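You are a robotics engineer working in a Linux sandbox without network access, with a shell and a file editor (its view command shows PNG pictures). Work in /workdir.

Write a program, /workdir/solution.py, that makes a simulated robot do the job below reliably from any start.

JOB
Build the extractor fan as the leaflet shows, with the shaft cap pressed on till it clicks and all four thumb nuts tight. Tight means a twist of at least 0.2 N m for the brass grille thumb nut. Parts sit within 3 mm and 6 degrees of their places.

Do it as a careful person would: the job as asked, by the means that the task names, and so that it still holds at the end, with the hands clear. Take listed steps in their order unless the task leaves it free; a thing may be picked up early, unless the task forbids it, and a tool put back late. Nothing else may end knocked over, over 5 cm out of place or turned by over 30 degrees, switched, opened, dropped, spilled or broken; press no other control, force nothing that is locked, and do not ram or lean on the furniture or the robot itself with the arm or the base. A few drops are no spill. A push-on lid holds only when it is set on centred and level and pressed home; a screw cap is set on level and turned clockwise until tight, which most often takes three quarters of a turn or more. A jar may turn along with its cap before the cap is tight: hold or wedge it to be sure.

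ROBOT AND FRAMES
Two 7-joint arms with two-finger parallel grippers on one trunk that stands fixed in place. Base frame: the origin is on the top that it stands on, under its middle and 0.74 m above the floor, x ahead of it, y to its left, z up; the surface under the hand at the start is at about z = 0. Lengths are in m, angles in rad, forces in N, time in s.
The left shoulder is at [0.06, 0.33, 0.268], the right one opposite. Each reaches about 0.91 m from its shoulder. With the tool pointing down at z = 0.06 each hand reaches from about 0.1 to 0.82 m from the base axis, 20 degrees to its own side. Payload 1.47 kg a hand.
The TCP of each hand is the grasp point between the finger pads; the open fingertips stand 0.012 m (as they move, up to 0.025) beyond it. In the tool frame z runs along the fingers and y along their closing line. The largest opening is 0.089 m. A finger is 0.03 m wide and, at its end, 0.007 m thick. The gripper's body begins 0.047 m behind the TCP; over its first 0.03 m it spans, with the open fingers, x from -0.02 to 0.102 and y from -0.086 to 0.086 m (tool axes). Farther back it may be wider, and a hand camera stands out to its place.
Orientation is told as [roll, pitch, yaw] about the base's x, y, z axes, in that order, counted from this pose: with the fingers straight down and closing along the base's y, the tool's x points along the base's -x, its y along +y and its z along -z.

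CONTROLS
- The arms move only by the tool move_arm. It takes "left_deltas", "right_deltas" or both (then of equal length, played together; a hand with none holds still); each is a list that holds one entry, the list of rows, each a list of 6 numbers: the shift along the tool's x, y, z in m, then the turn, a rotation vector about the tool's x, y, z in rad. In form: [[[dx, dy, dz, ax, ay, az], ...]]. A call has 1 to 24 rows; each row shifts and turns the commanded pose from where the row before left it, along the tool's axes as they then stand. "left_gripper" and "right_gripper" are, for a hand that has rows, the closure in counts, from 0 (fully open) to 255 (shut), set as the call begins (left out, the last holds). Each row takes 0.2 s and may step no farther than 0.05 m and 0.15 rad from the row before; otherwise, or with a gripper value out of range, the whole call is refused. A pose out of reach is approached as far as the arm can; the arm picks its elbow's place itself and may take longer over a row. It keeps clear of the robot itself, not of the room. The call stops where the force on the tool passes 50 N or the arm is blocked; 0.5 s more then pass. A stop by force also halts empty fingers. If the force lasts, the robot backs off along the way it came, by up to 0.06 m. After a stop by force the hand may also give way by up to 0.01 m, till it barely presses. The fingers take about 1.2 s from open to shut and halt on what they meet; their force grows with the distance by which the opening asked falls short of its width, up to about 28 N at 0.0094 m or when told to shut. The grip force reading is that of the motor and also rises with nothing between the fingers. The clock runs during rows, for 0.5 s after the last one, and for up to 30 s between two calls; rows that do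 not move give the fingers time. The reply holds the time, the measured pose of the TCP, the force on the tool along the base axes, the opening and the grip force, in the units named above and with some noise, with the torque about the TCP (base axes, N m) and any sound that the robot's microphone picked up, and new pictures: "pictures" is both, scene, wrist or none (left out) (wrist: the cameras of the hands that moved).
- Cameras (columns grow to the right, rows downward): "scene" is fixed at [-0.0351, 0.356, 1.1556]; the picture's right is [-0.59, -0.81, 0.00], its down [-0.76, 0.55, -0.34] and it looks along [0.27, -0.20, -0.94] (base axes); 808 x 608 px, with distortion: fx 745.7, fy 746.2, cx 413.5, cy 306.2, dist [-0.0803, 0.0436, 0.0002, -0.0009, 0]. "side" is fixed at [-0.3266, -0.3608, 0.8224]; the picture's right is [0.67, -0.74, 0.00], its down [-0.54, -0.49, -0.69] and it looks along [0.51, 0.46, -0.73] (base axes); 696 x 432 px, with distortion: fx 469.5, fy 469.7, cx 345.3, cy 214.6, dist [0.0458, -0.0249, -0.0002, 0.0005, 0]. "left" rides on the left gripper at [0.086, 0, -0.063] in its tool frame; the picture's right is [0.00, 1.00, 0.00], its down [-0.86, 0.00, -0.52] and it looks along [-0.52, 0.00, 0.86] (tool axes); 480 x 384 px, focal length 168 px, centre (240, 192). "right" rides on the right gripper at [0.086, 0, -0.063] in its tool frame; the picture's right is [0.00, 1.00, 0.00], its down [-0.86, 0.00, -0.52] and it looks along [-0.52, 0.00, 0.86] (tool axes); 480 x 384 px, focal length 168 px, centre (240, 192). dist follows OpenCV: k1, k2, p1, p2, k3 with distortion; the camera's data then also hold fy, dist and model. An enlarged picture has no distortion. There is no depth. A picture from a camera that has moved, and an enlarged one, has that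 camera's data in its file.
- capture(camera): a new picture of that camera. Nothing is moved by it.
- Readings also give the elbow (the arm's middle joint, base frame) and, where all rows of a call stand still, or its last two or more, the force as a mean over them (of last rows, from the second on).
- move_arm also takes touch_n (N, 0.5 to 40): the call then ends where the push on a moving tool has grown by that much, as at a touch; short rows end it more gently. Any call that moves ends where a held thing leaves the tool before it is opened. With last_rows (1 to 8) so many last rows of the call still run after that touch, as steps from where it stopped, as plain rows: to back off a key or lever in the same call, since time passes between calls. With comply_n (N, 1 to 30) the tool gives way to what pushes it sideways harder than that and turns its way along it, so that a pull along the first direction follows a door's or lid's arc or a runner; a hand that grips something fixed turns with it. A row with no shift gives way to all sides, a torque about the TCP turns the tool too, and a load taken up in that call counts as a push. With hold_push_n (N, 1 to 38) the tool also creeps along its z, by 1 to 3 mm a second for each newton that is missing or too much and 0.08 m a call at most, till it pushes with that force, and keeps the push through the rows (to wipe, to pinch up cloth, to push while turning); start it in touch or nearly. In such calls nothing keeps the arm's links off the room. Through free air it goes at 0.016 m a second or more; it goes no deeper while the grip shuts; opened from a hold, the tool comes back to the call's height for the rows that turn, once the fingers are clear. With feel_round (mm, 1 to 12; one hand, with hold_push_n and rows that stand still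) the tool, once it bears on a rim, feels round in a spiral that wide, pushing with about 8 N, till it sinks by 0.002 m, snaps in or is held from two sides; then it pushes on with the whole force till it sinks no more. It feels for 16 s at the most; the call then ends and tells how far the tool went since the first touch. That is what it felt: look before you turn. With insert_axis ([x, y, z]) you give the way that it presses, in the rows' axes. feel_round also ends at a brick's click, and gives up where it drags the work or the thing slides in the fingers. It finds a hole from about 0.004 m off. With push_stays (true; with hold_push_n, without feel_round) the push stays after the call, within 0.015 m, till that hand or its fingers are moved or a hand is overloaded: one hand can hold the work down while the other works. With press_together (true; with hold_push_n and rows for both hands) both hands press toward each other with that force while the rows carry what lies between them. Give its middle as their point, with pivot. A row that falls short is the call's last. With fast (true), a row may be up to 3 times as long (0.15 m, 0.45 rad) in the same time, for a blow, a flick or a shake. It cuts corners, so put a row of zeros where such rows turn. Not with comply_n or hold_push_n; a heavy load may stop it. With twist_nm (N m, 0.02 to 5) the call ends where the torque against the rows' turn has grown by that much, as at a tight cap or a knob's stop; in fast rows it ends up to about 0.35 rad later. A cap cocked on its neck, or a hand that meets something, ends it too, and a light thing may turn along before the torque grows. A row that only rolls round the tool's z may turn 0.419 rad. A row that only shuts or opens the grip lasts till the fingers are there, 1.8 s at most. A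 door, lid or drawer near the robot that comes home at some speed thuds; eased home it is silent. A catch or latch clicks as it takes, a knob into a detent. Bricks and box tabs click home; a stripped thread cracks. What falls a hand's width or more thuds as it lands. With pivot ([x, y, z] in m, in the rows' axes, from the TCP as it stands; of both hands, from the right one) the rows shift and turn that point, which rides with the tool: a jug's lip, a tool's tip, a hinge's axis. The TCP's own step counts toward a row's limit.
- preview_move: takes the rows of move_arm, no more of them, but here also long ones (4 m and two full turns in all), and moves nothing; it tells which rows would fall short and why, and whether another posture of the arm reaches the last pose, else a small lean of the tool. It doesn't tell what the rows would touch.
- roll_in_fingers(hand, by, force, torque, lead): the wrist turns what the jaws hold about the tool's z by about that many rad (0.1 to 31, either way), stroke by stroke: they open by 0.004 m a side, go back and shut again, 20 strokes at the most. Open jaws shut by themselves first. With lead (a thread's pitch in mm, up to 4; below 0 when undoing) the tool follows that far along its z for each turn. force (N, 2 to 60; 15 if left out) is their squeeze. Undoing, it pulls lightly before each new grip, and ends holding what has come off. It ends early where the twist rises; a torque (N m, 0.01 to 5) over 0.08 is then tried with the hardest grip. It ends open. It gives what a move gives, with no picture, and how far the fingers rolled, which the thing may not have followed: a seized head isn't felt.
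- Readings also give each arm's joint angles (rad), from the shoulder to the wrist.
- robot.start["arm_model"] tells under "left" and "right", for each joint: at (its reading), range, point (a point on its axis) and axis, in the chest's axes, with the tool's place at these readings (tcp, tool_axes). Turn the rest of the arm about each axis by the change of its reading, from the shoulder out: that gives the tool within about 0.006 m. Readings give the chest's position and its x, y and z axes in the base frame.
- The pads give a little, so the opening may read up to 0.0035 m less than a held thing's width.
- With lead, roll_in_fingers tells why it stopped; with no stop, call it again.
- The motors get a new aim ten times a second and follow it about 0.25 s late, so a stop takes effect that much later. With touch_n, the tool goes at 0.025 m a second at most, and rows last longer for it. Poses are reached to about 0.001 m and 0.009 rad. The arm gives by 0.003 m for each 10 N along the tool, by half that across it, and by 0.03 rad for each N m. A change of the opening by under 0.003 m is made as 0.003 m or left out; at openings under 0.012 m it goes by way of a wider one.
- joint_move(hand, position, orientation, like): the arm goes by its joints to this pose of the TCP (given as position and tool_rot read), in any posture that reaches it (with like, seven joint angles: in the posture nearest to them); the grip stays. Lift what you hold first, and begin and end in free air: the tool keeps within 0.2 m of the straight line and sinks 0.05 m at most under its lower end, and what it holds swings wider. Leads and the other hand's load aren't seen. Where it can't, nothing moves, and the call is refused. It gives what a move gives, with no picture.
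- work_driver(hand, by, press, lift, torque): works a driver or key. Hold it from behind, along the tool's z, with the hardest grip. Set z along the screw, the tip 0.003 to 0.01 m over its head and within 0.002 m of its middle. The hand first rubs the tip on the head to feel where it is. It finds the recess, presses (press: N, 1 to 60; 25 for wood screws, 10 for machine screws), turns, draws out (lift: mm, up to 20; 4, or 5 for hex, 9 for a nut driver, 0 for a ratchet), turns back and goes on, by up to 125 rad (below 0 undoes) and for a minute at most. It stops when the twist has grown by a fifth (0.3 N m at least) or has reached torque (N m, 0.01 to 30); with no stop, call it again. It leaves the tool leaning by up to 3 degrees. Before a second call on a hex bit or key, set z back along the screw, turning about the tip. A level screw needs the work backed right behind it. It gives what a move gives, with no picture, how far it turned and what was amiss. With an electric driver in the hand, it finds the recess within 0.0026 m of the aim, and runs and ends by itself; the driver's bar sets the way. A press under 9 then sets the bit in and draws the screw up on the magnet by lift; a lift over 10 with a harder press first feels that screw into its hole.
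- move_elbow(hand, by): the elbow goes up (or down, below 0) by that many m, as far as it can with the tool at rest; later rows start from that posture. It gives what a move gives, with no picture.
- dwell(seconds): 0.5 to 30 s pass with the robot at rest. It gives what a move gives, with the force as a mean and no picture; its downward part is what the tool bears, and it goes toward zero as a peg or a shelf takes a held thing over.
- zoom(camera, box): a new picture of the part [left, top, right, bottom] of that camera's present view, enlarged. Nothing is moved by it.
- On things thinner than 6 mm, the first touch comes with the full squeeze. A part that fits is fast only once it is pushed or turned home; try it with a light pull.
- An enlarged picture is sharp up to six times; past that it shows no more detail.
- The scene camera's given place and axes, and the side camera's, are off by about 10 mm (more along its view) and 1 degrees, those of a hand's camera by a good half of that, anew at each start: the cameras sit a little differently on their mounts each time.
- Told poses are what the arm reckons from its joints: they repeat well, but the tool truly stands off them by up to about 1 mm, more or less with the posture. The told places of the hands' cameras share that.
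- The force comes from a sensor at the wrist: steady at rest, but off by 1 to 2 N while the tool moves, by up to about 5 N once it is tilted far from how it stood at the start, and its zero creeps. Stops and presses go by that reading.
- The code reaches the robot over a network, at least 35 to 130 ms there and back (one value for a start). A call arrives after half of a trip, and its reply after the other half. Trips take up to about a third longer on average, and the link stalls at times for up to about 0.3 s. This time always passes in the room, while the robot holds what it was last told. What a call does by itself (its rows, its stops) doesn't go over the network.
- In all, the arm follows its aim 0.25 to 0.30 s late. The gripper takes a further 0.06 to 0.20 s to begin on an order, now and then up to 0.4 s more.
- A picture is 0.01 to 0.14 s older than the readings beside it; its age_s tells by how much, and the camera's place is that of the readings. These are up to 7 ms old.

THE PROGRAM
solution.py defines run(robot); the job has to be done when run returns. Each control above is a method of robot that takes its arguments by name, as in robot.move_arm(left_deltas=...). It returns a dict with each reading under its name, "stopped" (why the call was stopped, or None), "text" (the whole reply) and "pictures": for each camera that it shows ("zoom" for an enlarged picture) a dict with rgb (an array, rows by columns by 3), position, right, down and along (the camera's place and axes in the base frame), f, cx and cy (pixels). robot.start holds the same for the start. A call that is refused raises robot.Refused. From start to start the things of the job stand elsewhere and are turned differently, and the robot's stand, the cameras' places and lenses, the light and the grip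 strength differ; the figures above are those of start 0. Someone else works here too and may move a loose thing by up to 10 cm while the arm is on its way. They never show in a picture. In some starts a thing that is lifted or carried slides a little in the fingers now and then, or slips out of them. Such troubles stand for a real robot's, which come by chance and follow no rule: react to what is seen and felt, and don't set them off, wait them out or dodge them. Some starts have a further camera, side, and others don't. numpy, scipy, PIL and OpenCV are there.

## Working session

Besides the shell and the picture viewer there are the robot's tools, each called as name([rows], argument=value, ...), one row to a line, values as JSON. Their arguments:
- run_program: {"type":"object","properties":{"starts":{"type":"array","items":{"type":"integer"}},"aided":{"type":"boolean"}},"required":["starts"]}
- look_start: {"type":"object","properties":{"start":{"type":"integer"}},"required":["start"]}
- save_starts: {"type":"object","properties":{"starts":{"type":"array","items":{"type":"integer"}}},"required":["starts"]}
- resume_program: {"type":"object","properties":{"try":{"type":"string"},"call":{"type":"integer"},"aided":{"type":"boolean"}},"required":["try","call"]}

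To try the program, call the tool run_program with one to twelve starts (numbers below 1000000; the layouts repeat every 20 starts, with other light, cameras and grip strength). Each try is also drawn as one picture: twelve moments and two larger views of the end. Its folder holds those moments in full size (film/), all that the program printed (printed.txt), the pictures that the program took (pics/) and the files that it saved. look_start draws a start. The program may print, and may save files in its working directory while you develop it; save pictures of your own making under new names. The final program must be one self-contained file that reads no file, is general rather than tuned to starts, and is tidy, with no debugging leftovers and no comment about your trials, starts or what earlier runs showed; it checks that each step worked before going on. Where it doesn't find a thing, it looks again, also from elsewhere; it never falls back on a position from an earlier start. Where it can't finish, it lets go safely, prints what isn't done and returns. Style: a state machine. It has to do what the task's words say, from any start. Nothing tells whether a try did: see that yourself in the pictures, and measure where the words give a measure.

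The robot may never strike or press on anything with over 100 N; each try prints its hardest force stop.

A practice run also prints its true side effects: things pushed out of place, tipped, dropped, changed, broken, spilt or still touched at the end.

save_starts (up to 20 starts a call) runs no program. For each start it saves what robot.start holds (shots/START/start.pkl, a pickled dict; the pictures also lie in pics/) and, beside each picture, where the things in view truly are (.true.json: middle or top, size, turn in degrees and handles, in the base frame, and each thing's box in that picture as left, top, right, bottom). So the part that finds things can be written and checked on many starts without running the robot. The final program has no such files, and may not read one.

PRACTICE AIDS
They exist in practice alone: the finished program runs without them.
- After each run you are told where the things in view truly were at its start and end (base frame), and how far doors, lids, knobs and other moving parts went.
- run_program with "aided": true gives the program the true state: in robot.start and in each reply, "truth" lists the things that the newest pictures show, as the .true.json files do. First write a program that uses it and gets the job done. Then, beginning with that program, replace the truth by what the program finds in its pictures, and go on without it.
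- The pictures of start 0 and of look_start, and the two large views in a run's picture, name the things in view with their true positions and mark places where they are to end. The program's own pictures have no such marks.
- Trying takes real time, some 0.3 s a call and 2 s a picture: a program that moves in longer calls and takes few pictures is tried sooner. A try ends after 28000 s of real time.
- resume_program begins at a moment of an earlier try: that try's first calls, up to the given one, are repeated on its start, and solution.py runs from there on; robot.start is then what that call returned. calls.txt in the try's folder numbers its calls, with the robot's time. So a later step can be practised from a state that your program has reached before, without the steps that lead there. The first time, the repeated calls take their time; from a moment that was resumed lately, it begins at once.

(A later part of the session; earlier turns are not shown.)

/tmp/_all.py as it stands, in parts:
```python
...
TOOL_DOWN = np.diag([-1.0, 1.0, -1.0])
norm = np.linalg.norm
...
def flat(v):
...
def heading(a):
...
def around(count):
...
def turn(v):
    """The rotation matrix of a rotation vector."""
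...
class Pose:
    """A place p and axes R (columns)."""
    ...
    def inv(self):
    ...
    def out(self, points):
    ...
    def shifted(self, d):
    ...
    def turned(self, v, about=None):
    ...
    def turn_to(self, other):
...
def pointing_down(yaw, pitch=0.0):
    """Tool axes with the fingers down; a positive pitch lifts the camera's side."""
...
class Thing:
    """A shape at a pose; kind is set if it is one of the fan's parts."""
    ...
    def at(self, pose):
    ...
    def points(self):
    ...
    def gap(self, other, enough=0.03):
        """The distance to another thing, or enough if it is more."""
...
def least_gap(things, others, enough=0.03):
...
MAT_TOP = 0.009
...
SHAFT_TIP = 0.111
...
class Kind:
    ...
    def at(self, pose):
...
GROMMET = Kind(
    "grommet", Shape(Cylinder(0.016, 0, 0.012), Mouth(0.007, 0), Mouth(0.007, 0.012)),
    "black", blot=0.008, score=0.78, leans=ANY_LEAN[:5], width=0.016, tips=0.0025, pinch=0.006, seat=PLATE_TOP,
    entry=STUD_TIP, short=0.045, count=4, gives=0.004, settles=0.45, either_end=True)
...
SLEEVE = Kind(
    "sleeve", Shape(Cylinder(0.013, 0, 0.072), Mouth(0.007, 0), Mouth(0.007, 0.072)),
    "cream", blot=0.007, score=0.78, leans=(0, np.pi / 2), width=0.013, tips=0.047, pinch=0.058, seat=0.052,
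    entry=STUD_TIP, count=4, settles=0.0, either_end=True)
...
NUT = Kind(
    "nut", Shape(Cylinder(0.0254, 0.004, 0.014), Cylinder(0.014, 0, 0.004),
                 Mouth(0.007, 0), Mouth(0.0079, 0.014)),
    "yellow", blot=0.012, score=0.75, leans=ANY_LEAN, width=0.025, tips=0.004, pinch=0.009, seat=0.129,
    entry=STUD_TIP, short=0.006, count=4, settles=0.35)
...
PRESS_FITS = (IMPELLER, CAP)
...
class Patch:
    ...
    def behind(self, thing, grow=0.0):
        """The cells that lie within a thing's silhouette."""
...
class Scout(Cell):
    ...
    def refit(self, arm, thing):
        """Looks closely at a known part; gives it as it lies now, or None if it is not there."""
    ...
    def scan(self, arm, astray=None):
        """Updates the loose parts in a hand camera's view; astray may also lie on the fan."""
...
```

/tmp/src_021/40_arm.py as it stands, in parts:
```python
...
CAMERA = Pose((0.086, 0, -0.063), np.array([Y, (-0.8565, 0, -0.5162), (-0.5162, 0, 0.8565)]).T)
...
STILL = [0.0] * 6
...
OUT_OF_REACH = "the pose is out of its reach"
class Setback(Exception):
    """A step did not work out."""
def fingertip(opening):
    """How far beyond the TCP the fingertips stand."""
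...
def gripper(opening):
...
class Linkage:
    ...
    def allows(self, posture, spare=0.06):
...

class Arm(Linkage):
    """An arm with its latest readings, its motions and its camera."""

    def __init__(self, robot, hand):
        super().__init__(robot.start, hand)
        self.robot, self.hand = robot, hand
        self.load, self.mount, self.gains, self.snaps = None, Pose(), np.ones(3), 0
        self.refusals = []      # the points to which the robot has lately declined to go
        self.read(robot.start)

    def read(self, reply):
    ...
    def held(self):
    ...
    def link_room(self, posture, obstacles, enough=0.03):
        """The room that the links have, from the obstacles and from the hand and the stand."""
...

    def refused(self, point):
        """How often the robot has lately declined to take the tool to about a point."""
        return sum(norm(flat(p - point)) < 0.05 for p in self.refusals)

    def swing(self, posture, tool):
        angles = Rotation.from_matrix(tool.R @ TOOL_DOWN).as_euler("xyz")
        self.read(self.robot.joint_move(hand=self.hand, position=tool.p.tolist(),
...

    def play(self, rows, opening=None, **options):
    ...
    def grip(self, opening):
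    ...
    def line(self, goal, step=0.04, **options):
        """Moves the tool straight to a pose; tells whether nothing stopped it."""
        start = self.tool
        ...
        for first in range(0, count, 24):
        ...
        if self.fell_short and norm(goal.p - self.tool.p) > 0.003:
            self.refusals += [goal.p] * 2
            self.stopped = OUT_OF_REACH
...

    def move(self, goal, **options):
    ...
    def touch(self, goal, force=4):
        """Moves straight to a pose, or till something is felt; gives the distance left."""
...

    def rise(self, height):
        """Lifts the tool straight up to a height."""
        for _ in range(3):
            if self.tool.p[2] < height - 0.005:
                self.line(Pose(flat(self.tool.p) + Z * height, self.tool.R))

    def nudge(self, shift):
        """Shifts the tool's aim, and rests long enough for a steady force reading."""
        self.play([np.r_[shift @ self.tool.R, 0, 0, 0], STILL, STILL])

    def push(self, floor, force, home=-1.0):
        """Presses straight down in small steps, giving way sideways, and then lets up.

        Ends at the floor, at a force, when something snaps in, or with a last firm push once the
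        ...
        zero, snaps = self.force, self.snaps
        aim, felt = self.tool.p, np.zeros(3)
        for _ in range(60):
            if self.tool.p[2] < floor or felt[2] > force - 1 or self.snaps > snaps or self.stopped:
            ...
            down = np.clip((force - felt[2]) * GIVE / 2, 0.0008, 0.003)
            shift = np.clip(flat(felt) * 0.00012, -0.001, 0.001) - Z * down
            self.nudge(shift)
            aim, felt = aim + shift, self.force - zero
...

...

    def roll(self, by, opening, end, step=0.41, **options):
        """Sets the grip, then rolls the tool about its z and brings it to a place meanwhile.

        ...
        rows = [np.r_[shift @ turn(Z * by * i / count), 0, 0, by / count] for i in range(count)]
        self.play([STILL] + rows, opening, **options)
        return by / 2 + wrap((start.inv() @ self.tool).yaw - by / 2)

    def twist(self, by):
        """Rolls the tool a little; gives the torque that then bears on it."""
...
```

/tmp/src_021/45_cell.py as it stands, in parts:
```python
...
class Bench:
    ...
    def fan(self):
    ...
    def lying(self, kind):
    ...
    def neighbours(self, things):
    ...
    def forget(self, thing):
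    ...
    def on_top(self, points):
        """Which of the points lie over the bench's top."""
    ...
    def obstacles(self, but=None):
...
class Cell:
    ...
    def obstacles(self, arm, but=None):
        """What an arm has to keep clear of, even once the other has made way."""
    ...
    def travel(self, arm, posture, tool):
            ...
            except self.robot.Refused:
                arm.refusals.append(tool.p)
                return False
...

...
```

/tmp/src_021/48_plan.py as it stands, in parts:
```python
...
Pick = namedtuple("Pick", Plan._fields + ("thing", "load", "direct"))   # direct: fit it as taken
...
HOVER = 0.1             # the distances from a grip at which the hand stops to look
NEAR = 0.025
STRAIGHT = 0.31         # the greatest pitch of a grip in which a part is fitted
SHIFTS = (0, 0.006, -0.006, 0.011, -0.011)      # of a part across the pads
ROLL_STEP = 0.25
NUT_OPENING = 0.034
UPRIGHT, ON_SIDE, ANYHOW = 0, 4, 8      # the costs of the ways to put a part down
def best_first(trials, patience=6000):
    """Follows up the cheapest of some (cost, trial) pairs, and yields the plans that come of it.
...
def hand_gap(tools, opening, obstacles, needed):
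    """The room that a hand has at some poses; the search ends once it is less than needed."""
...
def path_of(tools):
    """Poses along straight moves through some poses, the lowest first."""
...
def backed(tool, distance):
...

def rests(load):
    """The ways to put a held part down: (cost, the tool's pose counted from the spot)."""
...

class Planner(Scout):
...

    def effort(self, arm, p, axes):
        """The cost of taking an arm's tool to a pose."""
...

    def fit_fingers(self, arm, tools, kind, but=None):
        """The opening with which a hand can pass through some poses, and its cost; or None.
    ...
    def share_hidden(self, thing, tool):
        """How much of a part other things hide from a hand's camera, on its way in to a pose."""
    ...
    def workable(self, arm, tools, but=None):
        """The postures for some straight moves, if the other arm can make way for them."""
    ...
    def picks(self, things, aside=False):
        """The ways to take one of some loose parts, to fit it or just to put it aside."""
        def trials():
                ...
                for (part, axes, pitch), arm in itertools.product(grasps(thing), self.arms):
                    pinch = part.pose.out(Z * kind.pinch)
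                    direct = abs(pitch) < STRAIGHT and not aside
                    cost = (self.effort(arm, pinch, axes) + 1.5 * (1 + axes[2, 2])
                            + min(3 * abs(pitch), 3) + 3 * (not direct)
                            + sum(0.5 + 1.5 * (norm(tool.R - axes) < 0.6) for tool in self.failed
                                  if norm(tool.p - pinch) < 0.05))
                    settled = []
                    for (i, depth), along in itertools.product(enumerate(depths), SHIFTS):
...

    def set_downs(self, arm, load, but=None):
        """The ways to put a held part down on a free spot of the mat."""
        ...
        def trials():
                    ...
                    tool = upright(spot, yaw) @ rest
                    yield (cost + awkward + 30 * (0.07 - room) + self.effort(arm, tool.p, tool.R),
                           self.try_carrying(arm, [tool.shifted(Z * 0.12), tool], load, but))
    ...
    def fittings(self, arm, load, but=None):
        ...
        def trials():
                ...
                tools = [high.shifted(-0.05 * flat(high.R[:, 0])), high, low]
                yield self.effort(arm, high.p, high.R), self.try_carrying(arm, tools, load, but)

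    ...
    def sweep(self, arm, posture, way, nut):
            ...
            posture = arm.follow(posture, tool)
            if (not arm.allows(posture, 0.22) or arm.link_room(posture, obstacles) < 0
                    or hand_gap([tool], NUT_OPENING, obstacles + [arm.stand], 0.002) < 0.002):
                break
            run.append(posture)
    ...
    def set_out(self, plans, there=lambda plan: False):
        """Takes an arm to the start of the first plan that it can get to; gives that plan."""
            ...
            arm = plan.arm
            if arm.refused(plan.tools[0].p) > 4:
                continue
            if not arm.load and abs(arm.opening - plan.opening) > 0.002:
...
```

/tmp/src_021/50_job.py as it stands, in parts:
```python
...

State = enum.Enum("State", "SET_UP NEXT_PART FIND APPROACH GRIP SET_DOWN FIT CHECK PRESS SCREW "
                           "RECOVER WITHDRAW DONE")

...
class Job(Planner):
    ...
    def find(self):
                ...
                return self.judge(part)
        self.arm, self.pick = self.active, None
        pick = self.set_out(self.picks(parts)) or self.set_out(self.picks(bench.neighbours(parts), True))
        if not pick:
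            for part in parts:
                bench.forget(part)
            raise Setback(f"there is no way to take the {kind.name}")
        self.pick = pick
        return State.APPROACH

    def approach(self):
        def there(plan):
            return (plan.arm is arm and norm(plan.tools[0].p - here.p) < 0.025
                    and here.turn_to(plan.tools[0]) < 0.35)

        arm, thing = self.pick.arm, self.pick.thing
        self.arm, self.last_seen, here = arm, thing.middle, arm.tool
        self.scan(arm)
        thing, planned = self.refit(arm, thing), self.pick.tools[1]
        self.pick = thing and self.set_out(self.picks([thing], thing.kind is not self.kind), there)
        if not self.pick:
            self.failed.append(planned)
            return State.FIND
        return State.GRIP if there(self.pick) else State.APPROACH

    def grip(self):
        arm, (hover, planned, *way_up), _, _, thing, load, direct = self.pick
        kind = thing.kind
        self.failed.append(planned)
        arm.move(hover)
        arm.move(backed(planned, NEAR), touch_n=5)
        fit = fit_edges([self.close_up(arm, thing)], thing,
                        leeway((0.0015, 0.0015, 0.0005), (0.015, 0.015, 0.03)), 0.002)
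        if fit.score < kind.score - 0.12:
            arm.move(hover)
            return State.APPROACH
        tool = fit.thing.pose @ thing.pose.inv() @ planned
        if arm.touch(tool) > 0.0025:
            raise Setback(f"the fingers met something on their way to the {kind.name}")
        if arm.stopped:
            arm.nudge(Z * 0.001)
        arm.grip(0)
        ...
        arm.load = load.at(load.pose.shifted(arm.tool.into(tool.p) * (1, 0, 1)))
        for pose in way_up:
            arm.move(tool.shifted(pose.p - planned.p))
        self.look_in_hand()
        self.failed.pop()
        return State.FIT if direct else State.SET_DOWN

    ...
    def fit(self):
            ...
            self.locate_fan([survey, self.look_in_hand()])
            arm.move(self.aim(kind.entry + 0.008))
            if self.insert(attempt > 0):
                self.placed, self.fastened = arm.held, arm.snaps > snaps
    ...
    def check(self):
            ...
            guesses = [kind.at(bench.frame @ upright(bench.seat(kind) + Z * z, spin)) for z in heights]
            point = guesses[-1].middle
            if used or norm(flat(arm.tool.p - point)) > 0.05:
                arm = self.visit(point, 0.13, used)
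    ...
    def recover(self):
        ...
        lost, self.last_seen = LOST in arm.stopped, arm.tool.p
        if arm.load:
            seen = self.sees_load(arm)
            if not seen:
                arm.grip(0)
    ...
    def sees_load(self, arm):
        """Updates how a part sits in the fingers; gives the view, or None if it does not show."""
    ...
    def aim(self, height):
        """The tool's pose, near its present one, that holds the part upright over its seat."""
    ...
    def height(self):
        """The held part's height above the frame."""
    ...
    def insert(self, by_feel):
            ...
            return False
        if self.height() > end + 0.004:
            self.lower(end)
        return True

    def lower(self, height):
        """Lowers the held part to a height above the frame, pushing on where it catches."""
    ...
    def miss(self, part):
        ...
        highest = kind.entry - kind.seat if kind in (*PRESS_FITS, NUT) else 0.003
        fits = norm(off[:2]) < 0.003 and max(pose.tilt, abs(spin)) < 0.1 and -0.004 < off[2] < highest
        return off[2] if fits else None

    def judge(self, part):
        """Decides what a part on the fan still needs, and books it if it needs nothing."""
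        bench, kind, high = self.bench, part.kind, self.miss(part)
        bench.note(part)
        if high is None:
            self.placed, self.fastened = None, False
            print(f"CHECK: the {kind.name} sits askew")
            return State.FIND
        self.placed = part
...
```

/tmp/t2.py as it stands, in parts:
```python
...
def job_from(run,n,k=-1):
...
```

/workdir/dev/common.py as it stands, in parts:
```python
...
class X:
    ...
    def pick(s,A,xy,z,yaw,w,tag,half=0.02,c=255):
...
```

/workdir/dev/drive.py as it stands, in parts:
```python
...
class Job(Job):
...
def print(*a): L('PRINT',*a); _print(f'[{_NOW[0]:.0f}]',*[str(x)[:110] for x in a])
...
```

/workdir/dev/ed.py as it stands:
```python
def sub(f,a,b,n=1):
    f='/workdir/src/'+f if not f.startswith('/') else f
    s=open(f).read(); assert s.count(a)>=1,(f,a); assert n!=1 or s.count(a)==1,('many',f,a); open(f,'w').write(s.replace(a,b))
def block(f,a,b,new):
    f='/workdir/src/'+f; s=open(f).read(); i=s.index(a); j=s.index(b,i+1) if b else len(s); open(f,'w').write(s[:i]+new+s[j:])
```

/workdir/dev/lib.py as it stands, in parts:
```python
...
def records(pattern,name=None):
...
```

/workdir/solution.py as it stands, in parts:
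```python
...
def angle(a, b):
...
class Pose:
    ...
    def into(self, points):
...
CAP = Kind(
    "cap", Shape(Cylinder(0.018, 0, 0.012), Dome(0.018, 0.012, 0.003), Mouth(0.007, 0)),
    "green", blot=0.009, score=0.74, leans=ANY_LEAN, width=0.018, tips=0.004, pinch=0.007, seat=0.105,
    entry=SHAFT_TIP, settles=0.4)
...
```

```bash
cd /workdir && cat > /tmp/e2.py <<'EOF'
exec(open('/workdir/dev/ed.py').read())
A='40_arm.py'
sub(A,'''class Arm(Linkage):''','''def are_alike(a, b):
    """Whether two tool poses lie over about the same spot and are turned about the same way."""
    return norm(flat(a.p - b.p)) < 0.05 and norm(a.R - b.R) < 0.6


def likeness(tool, poses):
    """How many of some poses are like a tool's; one that is only near it counts for a quarter."""
    return sum(norm(flat(pose.p - tool.p)) < 0.05 for pose in poses) / 4 + 0.75 * sum(
        are_alike(pose, tool) for pose in poses)


class Arm(Linkage):''')
sub(A,"# the points to which the robot has lately declined to go","# the tool poses to which the robot has lately declined to go")
block(A,'    def refused(self, point):','    def swing(','''    def crowding(self, tool):
        """How far a hand reaches into the room that the robot keeps free round its shoulders."""
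        shoulders = self.shoulder[:2] * [[1, 1], [1, -1]]
        apart = cdist(shoulders, tool.out([CAMERA.p, -0.05 * Z])[:, :2])
        return np.maximum((0.106, 0.143) - apart, 0).sum()

''')
sub(A,"self.refusals += [goal.p] * 2","self.refusals += [goal] * 2")
block(A,'    def rise(self, height):','    def nudge(','''    def rise(self, height):
        """Lifts the tool straight up to a height; it leans away from a shoulder in its way."""
        for _ in range(4):
            if self.tool.p[2] < height - 0.005:
                self.line(Pose(flat(self.tool.p) + Z * height, self.tool.R))
                if self.stopped is OUT_OF_REACH:
                    leans = [self.tool.turned(0.2 * axis) for axis in (Z, -Z, X, -X, Y, -Y)]
                    self.line(min(leans, key=self.crowding))

''')
sub(A,'''        """Presses straight down in small steps, giving way sideways, and then lets up.
''','''        """Presses down in small steps, yielding a little to side forces, and then lets up.
''')
sub(A,"        aim, felt = self.tool.p, np.zeros(3)\n","        start, aim, felt = self.tool.p, self.tool.p, np.zeros(3)\n")
sub(A,"            shift = np.clip(flat(felt) * 0.00012, -0.001, 0.001) - Z * down\n",
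"""            aside = 0.00012 * felt + 0.6 * (start - self.tool.p)
            shift = np.clip(flat(aside), -0.001, 0.001) - Z * down
""")
sub(A,'''        self.play([STILL] + rows, opening, **options)
''','''        self.play([STILL] + rows, opening, **options)
        if self.fell_short:
            self.refusals.append(self.tool.turned(np.copysign(0.5, by) * self.tool.axis))
''')
sub('45_cell.py',"arm.refusals.append(tool.p)","arm.refusals.append(tool)")
P='48_plan.py'
block(P,'    def effort(','    def fit_fingers(','''    def effort(self, arm, tool):
        """The cost of taking an arm's tool to a pose."""
        own, other = (norm(flat(tool.p - a.shoulder)) for a in (arm, self.other(arm)))
        return (0.2 * (arm is not self.active) + 0.5 * norm(tool.p - arm.tool.p)
                + 0.08 * norm(tool.R - arm.tool.R)
                + 4 * max(0, abs(own - 0.4) - 0.15) + 5 * max(0, 0.28 - other)
                + np.interp(arm.crowding(tool), (0, 0.003, 0.1), (0, 5, 25))
                + 2 * likeness(tool, arm.refusals + self.failed))

''')
sub(P,'''                    pinch = part.pose.out(Z * kind.pinch)
                    direct = abs(pitch) < STRAIGHT and not aside
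                    cost = (self.effort(arm, pinch, axes) + 1.5 * (1 + axes[2, 2])
                            + min(3 * abs(pitch), 3) + 3 * (not direct)
                            + sum(0.5 + 1.5 * (norm(tool.R - axes) < 0.6) for tool in self.failed
                                  if norm(tool.p - pinch) < 0.05))
''','''                    pinch = part.pose.out(Z * kind.pinch)
                    direct = abs(pitch) < STRAIGHT and not aside
                    cost = (self.effort(arm, backed(Pose(pinch, axes), 0.02)) + 1.5 * (1 + axes[2, 2])
                            + min(3 * abs(pitch), 3) + 3 * (not direct))
''')
sub(P,"self.effort(arm, tool.p, tool.R)","self.effort(arm, tool)",2)
sub(P,"self.effort(arm, high.p, high.R)","max(self.effort(arm, tool) for tool in tools[:2])")
sub(P,'''            if (not arm.allows(posture, 0.22) or arm.link_room(posture, obstacles) < 0
''','''            if (not arm.allows(posture, 0.22) or arm.link_room(posture, obstacles) < 0
                    or arm.crowding(tool) > 0 or any(are_alike(tool, no) for no in arm.refusals)
''')
sub(P,"            if arm.refused(plan.tools[0].p) > 4:\n","            if likeness(plan.tools[0], arm.refusals) > 3:\n")
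sub(P,'''    def set_downs(self''','''    def shoves(self, things):
        """The ways to push one of some parts along the bench, with shut fingers, to more room."""
        def trials():
            for thing, towards in itertools.product(things, around(16)):
                if thing.foot > MAT_TOP + 0.008 or thing.kind is SLEEVE and thing.pose.tilt < 1:
                    continue
                way, floor = heading(towards), self.bench.floor
                others = self.obstacles(self.arms[0], thing) + [self.arms[0].stand]
                path = [thing.at(thing.pose.shifted(way * d + Z * 0.002))
                        for d in np.linspace(0.005, SHOVE, 6)]
                if least_gap(path, others) < -0.001 or not self.bench.on_top(path[-1].points).all():
                    continue
                room = least_gap(path[-1:], [other for other in others if other not in floor], 0.04)
                cost = (100 * (0.04 - room) + 100 * least_gap(path[-1:], floor)
                        + 50 * self.arms[0].crowding(Pose(path[-1].middle, TOOL_DOWN)))
                for yaw, pitch in itertools.product(towards + around(4), (0, 0.3, -0.3, 0.6, -0.6, 0.9)):
                    for arm, aside, up in itertools.product(self.arms, (0, 0.005, -0.005), (2, 6, 10)):
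                        start = behind(thing, pointing_down(yaw, pitch), way, aside, up / 1000)
                        yield (cost + self.effort(arm, start) + 2 * abs(pitch) + 100 * abs(aside) + up / 5,
                               trial(arm, thing, start, start.shifted(way * SHOVE)))

        def trial(arm, thing, start, end):
            tools = [backed(start, HOVER), start, end, backed(end, HOVER)]
            if (hand_gap(path_of(tools), 0, self.obstacles(arm, thing) + [arm.stand], 0.0015) < 0.0015
                    or hand_gap(path_of(tools[:2]), 0, [thing], 0.0015) < 0.0015):
                return None
            yield 3 * self.share_hidden(thing, start)
            run = self.workable(arm, tools, thing)
            return run and Pick(arm, tools, run, 0.0, thing, None, False)

        return best_first(trials(), 3000)

    def set_downs(self''')
sub(P,'''def rests(load):''','''def behind(thing, axes, way, aside, up):
    """The tool pose that has the shut fingertips just behind a part, to push it along a way."""
    fingers = Thing(gripper(0), Pose(R=axes)).points
    fingers = fingers + Z * (thing.foot + up - fingers[:, 2].min())
    tips = fingers[fingers[:, 2] < max(thing.middle[2], thing.foot + up) + 0.005]
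    shift = flat(thing.middle - tips.mean(0)) + aside * np.cross(Z, way)
    shift -= way * (((tips + shift) @ way).max() - (thing.points @ way).min() + 0.004)
    return Pose(shift + fingers[0] - axes @ gripper(0).points[0], axes)


def rests(load):''')
sub(P,"ROLL_STEP = 0.25\n","SHOVE = 0.045\nROLL_STEP = 0.25\n")

J='50_job.py'
sub(J,'''"SET_UP NEXT_PART FIND APPROACH GRIP SET_DOWN FIT CHECK PRESS SCREW "
                           "RECOVER WITHDRAW DONE"''','''"SET_UP NEXT_PART FIND SHOVE APPROACH GRIP SET_DOWN FIT CHECK PRESS "
                           "SCREW RECOVER WITHDRAW DONE"''')
block(J,"        self.arm, self.pick = self.active, None\n","    def grip(self):",'''        self.arm, self.pick = self.active, None
        for plans in (self.shoves(parts if len(self.failed) > 3 else []), self.picks(parts),
                      self.shoves(parts), self.picks(bench.neighbours(parts), aside=True)):
            self.pick = self.set_out(plans)
            if self.pick:
                self.arm, self.last_seen = self.pick.arm, self.pick.thing.middle
                return State.APPROACH if self.pick.load else State.SHOVE
        for part in parts:
            bench.forget(part)
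        raise Setback(f"there is no way to take the {kind.name}")

    def shove(self):
        arm, (_, start, end, _), _, _, thing, _, _ = self.pick
        seen = self.refit(arm, thing)
        self.failed.append(start)
        if seen and norm(seen.middle - thing.middle) < 0.004:
            start, end = (tool.shifted(flat(seen.middle - thing.middle)) for tool in (start, end))
            arm.move(backed(start, NEAR), touch_n=5)
            if arm.touch(start) < 0.003 and arm.touch(end, 6) < SHOVE / 2:
                self.failed.clear()
            self.bench.forget(seen)
            arm.move(backed(arm.tool, HOVER))
            self.scan(arm)
        return State.FIND

    def approach(self):
        def there(plan):
            return (plan.arm is arm and norm(plan.tools[0].p - here.p) < 0.025
                    and here.turn_to(plan.tools[0]) < 0.35)

        arm, thing = self.pick.arm, self.pick.thing
        self.arm, self.last_seen, here = arm, thing.middle, arm.tool
        self.scan(arm)
        thing, planned = self.refit(arm, thing), self.pick.tools[1]
        self.pick = thing and self.set_out(self.picks([thing], thing.kind is not self.kind), there)
        if self.pick and there(self.pick):
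            return State.GRIP
        self.failed.append(planned)
        return State.APPROACH if self.pick and len(self.failed) < 4 else State.FIND

''')
sub(J,'''        for pose in way_up:
            arm.move(tool.shifted(pose.p - planned.p))
''','''        for pose in way_up[:-1]:
            arm.move(tool.shifted(pose.p - planned.p))
        arm.rise(way_up[-1].p[2])
''')
sub(J,"        self.failed.pop()\n","        self.failed.clear()\n")
sub(J,"            arm.move(self.aim(kind.entry + 0.008))\n","""            for above in (0.008, 0.004, 0.001):
                arm.touch(self.aim(kind.entry + above))
""")
sub(J,'''        if self.height() > end + 0.004:
            self.lower(end)
''','''        if kind in PRESS_FITS and self.arm.held.pose.tilt > 0.05:
            self.arm.touch(self.aim(self.height()), 15)
        if self.height() > end + 0.004:
            self.lower(end)
''')
sub(J,'''            point = guesses[-1].middle
''','''            guesses += [self.placed] * (kind in PRESS_FITS and not self.fastened)
            point = guesses[-1].middle
''')
sub(J,'''        if arm.load:
            seen = self.sees_load(arm)
''','''        if arm.load and self.is_pressed_on(arm.held):
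            self.placed = arm.held
        elif arm.load:
            seen = self.sees_load(arm)
''')
sub(J,'''        fits = norm(off[:2]) < 0.003 and max(pose.tilt, abs(spin)) < 0.1 and -0.004 < off[2] < highest
        return off[2] if fits else None
''','''        fits = norm(off[:2]) < 0.003 and max(pose.tilt, abs(spin)) < 0.1 and -0.004 < off[2] < highest
        return off[2] if fits or self.is_pressed_on(part) else None

    def is_pressed_on(self, part):
        """Whether a part has begun to grip the shaft, so that a pull would lift the whole fan."""
        if part.kind is not self.kind or part.kind not in PRESS_FITS:
            return False
        pose, seat = self.bench.frame.inv() @ part.pose, self.bench.seat(part.kind)
        return (norm(flat(pose.p - seat)) < 0.005 and pose.tilt < 0.4
                and seat[2] - 0.004 < pose.p[2] < SHAFT_TIP - 0.002)
''')
EOF
python3 /tmp/e2.py && cat > /tmp/t5.py <<'EOF'
__name__='x'
exec(open('/tmp/t2.py').read())
for run,n,kind in (('021_start62',2,NUT),('021_start72',12,GROMMET),('021_start68',8,GROMMET)):
    J=job_from(run,n); b=J.bench
    t=[r[3].thing for r in records(run,'recognise') if r[3] and r[2][1] is kind and r[3].thing.foot<0.02][-1] if n!=8 else b.lying(kind)[0]
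    b.loose=[x for x in b.loose if x.kind is not kind]+[t]
    for f in (J.picks,J.shoves):
        t0=time.time(); p=next(f([t]),None); print(run,f.__name__,round(time.time()-t0,1),p and (p.arm.hand,p.tools[1].p-t.middle,p.tools[1].axis,p.tools[1].R[:,1],p.tools[2].p-p.tools[1].p,p.arm.crowding(p.tools[1])))
EOF
OMP_NUM_THREADS=1 python3 /tmp/t5.py
```

```text
021_start62 picks 5.1 None
021_start62 shoves 7.8 None
021_start72 picks 13.5 None
021_start72 shoves 10.4 None
021_start68 picks 1.1 ('left', array([ 0.0016, -0.0045,  0.026 ]), array([-0.4709,  0.1469, -0.8699]), array([-0.0099,  0.9851,  0.1717]), array([0.    , 0.    , 0.1817]), np.float64(0.01286676010257716))
021_start68 shoves 0.7 ('left', array([0.0138, 0.0222, 0.028 ]), array([-0.7833,  0.    , -0.6216]), array([0., 1., 0.]), array([ 0.   , -0.045,  0.   ]), np.float64(0.010184404310923934))
```

```bash
cd /workdir && cat > /tmp/t6.py <<'EOF'
__name__='x'
exec(open('/tmp/t2.py').read())
from collections import Counter
for run,n,kind in (('021_start62',2,NUT),('021_start72',12,GROMMET)):
    J=job_from(run,n); b=J.bench
    thing=[r[3].thing for r in records(run,'recognise') if r[3] and r[2][1] is kind and r[3].thing.foot<0.02][-1]
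    b.loose=[x for x in b.loose if x.kind is not kind]+[thing]
    for towards in around(16):
        way=heading(towards); others=J.obstacles(J.arms[0],thing)+[J.arms[0].stand]
        path=[thing.at(thing.pose.shifted(way*d+Z*0.002)) for d in np.linspace(0.005,SHOVE,6)]
        g=least_gap(path,others)
        room = least_gap(path[-1:], [other for other in others if other not in b.floor], 0.04)
        C=Counter(); ok=[]
        if g>-0.001:
          for yaw,pitch in itertools.product(towards+around(4),(0,.3,-.3,.6,-.6,.9,-.9)):
            for aside,up in itertools.product((0,.005,-.005),(2,6)):
                start=behind(thing,pointing_down(yaw,pitch),way,aside,up/1000); end=start.shifted(way*SHOVE)
                tools=[backed(start,HOVER),start,end,backed(end,HOVER)]
                if hand_gap([start],0,b.floor,0.0015)<0.0015: C['floor']+=1
                elif hand_gap([start],0,others,0.0015)<0.0015: C['start']+=1
                elif hand_gap(path_of(tools),0,others,0.0015)<0.0015: C['path']+=1
                elif hand_gap(path_of(tools[:2]),0,[thing],0.0015)<0.0015: C['self']+=1
                else: C['ok']+=1; ok.append((round(yaw-towards,1),pitch,[a.hand for a in J.arms if J.workable(a,tools,thing)]))
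        print(round(towards,1),round(g,4),round(room,3),dict(C),ok[::4][:4])
EOF
OMP_NUM_THREADS=1 python3 /tmp/t6.py | sed 's/np.float64//g'
```

```text
0.0 -0.0137 -0.014 {} []
0.4 -0.0007 0.003 {'floor': 96, 'start': 72} []
0.8 -0.0007 0.018 {'floor': 96, 'start': 72} []
1.2 -0.0007 0.031 {'floor': 96, 'start': 72} []
1.6 -0.0007 0.04 {'floor': 96, 'start': 72} []
2.0 -0.0007 0.04 {'floor': 96, 'start': 72} []
2.4 -0.0007 0.038 {'floor': 96, 'start': 72} []
2.7 -0.0007 0.031 {'floor': 96, 'start': 72} []
3.1 -0.0007 0.024 {'floor': 96, 'start': 72} []
3.5 -0.0007 0.018 {'floor': 96, 'start': 72} []
3.9 -0.0007 0.01 {'floor': 96, 'start': 68, 'path': 4} []
4.3 -0.0007 0.006 {'floor': 96, 'start': 57, 'path': 15} []
4.7 -0.0007 0.0 {'floor': 96, 'start': 56, 'path': 16} []
5.1 -0.0045 -0.004 {} []
5.5 -0.0078 -0.008 {} []
5.9 -0.0166 -0.017 {} []Traceback (most recent call last):
  File "/tmp/t6.py", line 5, in <module>
    J=job_from(run,n); b=J.bench
  File "<string>", line 5, in job_from
  File "<string>", line 5, in __init__
TypeError: 'Pose' object is not callable
```

```bash
cd /workdir && cat > /tmp/e3.py <<'EOF'
exec(open('/workdir/dev/ed.py').read())
P='48_plan.py'
block(P,'def behind(','def rests(load):','')
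block(P,'    def shoves(self','    def set_downs(self','''    def ways_clear(self, thing):
        """The shifts along the bench that give a loose part more room: (cost, shift)."""
        floor, arm = self.bench.floor, self.active
        others = self.obstacles(arm, thing) + [arm.stand]
        if thing.foot > MAT_TOP + 0.008 or thing.kind is SLEEVE and thing.pose.tilt < 1:
            return
        for shift in DRAG * np.array([heading(a) for a in around(16)]):
            path = [thing.at(thing.pose.shifted(shift * share + Z * 0.002))
                    for share in np.linspace(0.15, 1, 6)]
            end = path[-1]
            if least_gap(path, others) > -0.001 and self.bench.on_top(end.points).all():
                room = least_gap([end], [other for other in others if other not in floor], 0.04)
                yield (100 * (0.04 - room + end.gap(floor[0]))
                       + 50 * arm.crowding(Pose(end.middle, TOOL_DOWN))), shift

    def drags(self, things):
        """The ways to draw one of some parts to more room, under the shut fingertips."""
        def trials():
            leans = [0 * Z] + [lean * heading(a) for lean in (0.15, 0.3, 0.5) for a in around(8)]
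            for thing in things:
                ways = list(self.ways_clear(thing))
                top = flat(thing.middle) + Z * thing.points[:, 2].max()
                for lean, yaw, arm in itertools.product(leans if ways else (), around(8), self.arms):
                    axes = turn(lean) @ pointing_down(yaw)
                    cost = self.effort(arm, Pose(top, axes)) + 6 * norm(lean)
                    for x, y in itertools.product((0, 0.011, -0.011), (0, 0.005, -0.005)):
                        start = Pose(top - axes @ (x, y, fingertip(0)), axes)
                        yield cost + 60 * abs(x) + 150 * abs(y), trial(arm, thing, start, ways)

        def trial(arm, thing, start, ways):
            others = self.obstacles(arm, thing) + [arm.stand]
            if hand_gap(path_of([backed(start, HOVER), start]), 0, others, 0.001) < 0.001:
                return None
            for cost, shift in sorted(ways, key=lambda way: way[0] - 100 * way[1] @ start.axis):
                end = start.shifted(shift)
                tools = [backed(start, HOVER), start, end, backed(end, HOVER)]
                if hand_gap(path_of(tools[1:]), 0, others, 0.001) >= 0.001:
                    yield cost + 3 * self.share_hidden(thing, start)
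                    run = self.workable(arm, tools, thing)
                    return run and Pick(arm, tools, run, 0.0, thing, None, False)
            return None

        return best_first(trials())

''')
sub(P,"SHOVE = 0.045\n","DRAG = 0.05\n")
J='50_job.py'
sub(J,"SHOVE APPROACH","DRAG APPROACH"); sub(J,"self.shoves(","self.drags(",2); sub(J,"State.SHOVE","State.DRAG")
block(J,"    def shove(self):","    def approach(self):",'''    def drag(self):
        arm, (_, start, end, _), _, _, thing, _, _ = self.pick
        seen = self.refit(arm, thing)
        self.failed.append(start)
        if seen and norm(seen.middle - thing.middle) < 0.004:
            tool = start.shifted(seen.middle - thing.middle)
            arm.move(backed(tool, NEAR), touch_n=5)
            if arm.touch(tool.shifted(Z * 0.004)) == 0:
                arm.touch(tool.shifted(-Z * 0.005), 3)
            arm.wipe(end.p - start.p)
            arm.move(backed(arm.tool, HOVER))
            self.failed.clear()
            self.bench.forget(seen)
            self.scan(arm)
        return State.FIND

''')
sub('40_arm.py',"    def roll(self,",'''    def wipe(self, shift):
        """Shifts the tool along what it touches, bearing down on that lightly."""
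        down, step = -Z @ self.tool.R, shift @ self.tool.R / 12
        self.play([STILL] * 2 + [np.r_[step, 0, 0, 0]] * 12, hold_push_n=5, insert_axis=down.tolist())

    def roll(self,''')
EOF
python3 /tmp/e3.py && sed -i 's/J.shoves/J.drags/; s/    b.loose=\[x for x in b.loose if x.kind is not kind\]+\[t\]/    t=t.at(t.pose.shifted(Z*max(0,MAT_TOP-t.foot)*(n!=8))); b.loose=[x for x in b.loose if x.kind is not kind]+[t]/' /tmp/t5.py && OMP_NUM_THREADS=1 python3 /tmp/t5.py
```

```text
021_start62 picks 9.1 None
021_start62 drags 6.1 ('right', array([0.    , 0.012 , 0.0344]), array([-0.    , -0.2955, -0.9553]), array([-0.    ,  0.9553, -0.2955]), array([-0.0354,  0.0354,  0.    ]), np.float64(0.0))
021_start72 picks 13.9 None
021_start72 drags 5.1 ('right', array([-0.0103,  0.0103,  0.0284]), array([ 0.1057, -0.1057, -0.9888]), array([ 0.7071,  0.7071, -0.    ]), array([0.0191, 0.0462, 0.    ]), np.float64(0.0))
021_start68 picks 1.1 ('left', array([ 0.0016, -0.0045,  0.026 ]), array([-0.4709,  0.1469, -0.8699]), array([-0.0099,  0.9851,  0.1717]), array([0.    , 0.    , 0.1817]), np.float64(0.01286676010257716))
021_start68 drags 1.2 ('left', array([ 0.    , -0.0116,  0.031 ]), array([ 0.    ,  0.4794, -0.8776]), array([0.    , 0.8776, 0.4794]), array([ 0.  , -0.05,  0.  ]), np.float64(0.008117062179435225))
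```

```bash
cd /workdir && cat dev/drive.py dev/mk.sh; cat > dev/t_drag.py <<'EOF'
# ---- dev: drags three parts before the build
_su=Job.set_up
def _set_up(self):
    r=_su(self); rng=np.random.default_rng(int(abs(self.arms[0].robot.start['left_position'][0])*1e4))
    for kind in (GROMMET,NUT,CAP):
        try:
            t=max(self.bench.lying(kind),key=lambda t:t.pose.tilt+rng.random()*0.05); want=rng.choice([0,0.15,0.3,0.3,0.5]); off=rng.random()<0.5
            self.kind=kind
            def ok(p):
                s=p.tools[1]; d=s.into(flat(t.middle)+Z*t.points[:,2].max())
                return abs(angle(s.axis,-Z)-want)<0.02 and (norm(d[:2])>0.002)==off
            self.pick=self.set_out(filter(ok,self.drags([t])))
            if not self.pick: print('no drag',kind.name); continue
            p=self.pick; self.arm=p.arm; self.drag()
            sh=p.tools[2].p-p.tools[1].p
            n=min(self.bench.lying(kind),key=lambda x:norm(x.middle-t.middle-sh/2))
            print(kind.name,f'lean {want} off {off} dir {sh@p.tools[1].axis*20:.2f} tilt {t.pose.tilt:.1f}>{n.pose.tilt:.1f} along {(n.middle-t.middle)@sh*20000:.0f} all {norm(n.middle-t.middle)*1000:.0f}')
        except (Setback,ValueError) as e: print('drag',e)
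    self.kind=None
    return r
Job.set_up=_set_up
EOF
dev/mk.sh dev/hook.py dev/drive.py dev/t_drag.py; python3 -c "import ast;ast.parse(open('solution.py').read())"
```

```text
spy(None,'fit_held',True)
_rc=recognise
def recognise(v,k,seed):
    r=_rc(v,k,seed); who=sys._getframe(1).f_code.co_name
    if r or who=='refit': L('  recognise',k.name,seed,short(r),vs(r.thing) if r else '')
    if r or who=='refit' or k.colour not in('black','cream'): rec('recognise',(v,k,seed),r)
    return r
for _n in ('see_on_fan','refit'): spy(Scout,_n)
for _n in ('push','touch','roll','twist'): spy(Arm,_n)
_TRUTH=[[]]; _NOW=[0]; _N=[0]
_NAMES={'flap':'flap','motor':'motor','impeller':'impeller','grille':'fan grille','grommet':'grommet','sleeve':'sleeve','cap':'cap','nut':'nut'}
def vs(t):
    T=[x for x in _TRUTH[0] if _NAMES[t.kind.name] in x['name']]
    if not T: return 'no truth'
    x=min(T,key=lambda x:norm(t.middle-x['centre']))
    return f"err{((t.middle-x['centre'])*1000).round(1)} tilt {np.degrees(t.pose.tilt):.0f}/{x['tilt']}"
class _Robot:
    def __init__(s,r): s.r=r; s.start=r.start; s.Refused=r.Refused
    def __getattr__(s,n):
        f=getattr(s.r,n)
        def g(**k):
            _N[0]+=1
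            try: r=f(**k)
            except s.Refused as e: L('    REFUSED',n,str(e)[:200],{a:b for a,b in k.items() if 'deltas' not in a}); raise
            _NOW[0]=r.get('time',_NOW[0])
            if r.get('pictures') and 'truth' in r: _TRUTH[0]=r['truth']
            if n in('move_arm','joint_move'):
                h=k.get('hand') or ('left' if 'left_deltas' in k else 'right')
                extra=[l[:110] for l in r['text'].split('\n') if not l.startswith(('left_','right_','chest','time','head','left joints allow','right joints allow'))]
                L(f'    #{_N[0]} {_NOW[0]}',n[:2],h[0],r[h+'_position'],r[h+'_tool_rot'],'F',r[h+'_wrist_force'],'T',r[h+'_torque'][2],'w',r[h+'_width'],'q',np.round(r[h+'_joint angles'],1).tolist() if n[0]=='j' else '',*extra)
            return r
        return g
_fe=fit_edges; _KEEP=[None]
def fit_edges(views,guess,free,reach):
    r=_fe(views,guess,free,reach); who=sys._getframe(1).f_code.co_name
    if who=='<genexpr>': who=sys._getframe(2).f_code.co_name
    if who in('grip','locate_fan','see_on_fan','fit_from'):
        L('  fit',who,short(r),'moved',((r.thing.middle-guess.middle)*1000).round(1),vs(r.thing) if guess.kind else ''); rec(who,(views,guess,free,reach),r)
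    return r
class Job(Job):
    def sees_load(self,arm):
        old=arm.load.pose; r=super().sees_load(arm); new=arm.load.pose
        L('  in hand',bool(r),((new.p-old.p)*1000).round(1),np.degrees(turn_of(new.R@old.R.T)).round(1),vs(arm.held)); return r
def _wrap(n):
    f=getattr(Job,n)
    def g(self):
        L(f'== {n} {self.kind and self.kind.name} t={_NOW[0]} call={_N[0]}')
        try: r=f(self)
        except Exception as e: L('!! ',repr(e)); raise
        if n in('find','approach') and self.pick:
            p=self.pick; L('  pick',p.arm.hand,short(p.thing),'pitch',round(angle(p.load.pose.axis,-Z),2),'pinch',(p.load.pose.out(Z*p.thing.kind.pinch)*1000).round(1),p.direct)
        if n=='next_part': rec('state',self.bench.frame,self.bench.loose,self.bench.fitted,self.bench.fixtures[5:],[(a.mount,a.gains) for a in self.arms])
        return r
    setattr(Job,n,g)
for _s in State:
    if _s is not State.DONE: _wrap(_s.name.lower())
_print=print
def print(*a): L('PRINT',*a); _print(f'[{_NOW[0]:.0f}]',*[str(x)[:110] for x in a])
def run(robot):
    try: Job(_Robot(robot)).run()
    except Exception: L(traceback.format_exc()); _print(traceback.format_exc()[-700:])
    _print('real',round(time.time()-_T0),'sim',_NOW[0])
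#!/bin/bash
cd /workdir; python3 - "$@" <<'P'
import glob,sys
fs=sorted(glob.glob('src/*.py'))+sys.argv[1:]
s='\n\n'.join(open(f).read() for f in fs)
compile(s,'solution.py','exec'); open('solution.py','w').write(s)
P
```

```bash
cd /workdir && python3 - <<'EOF'
exec(open('/workdir/dev/ed.py').read())
sub('/workdir/dev/drive.py',"if n in('find','approach') and self.pick:","if n in('find','approach') and self.pick and self.pick.load:")
sub('/workdir/dev/drive.py',"extra=[l[:110]","extra=[l[:170]")
EOF
dev/mk.sh dev/hook.py dev/drive.py dev/t_drag.py
```

```text
(no output)
```

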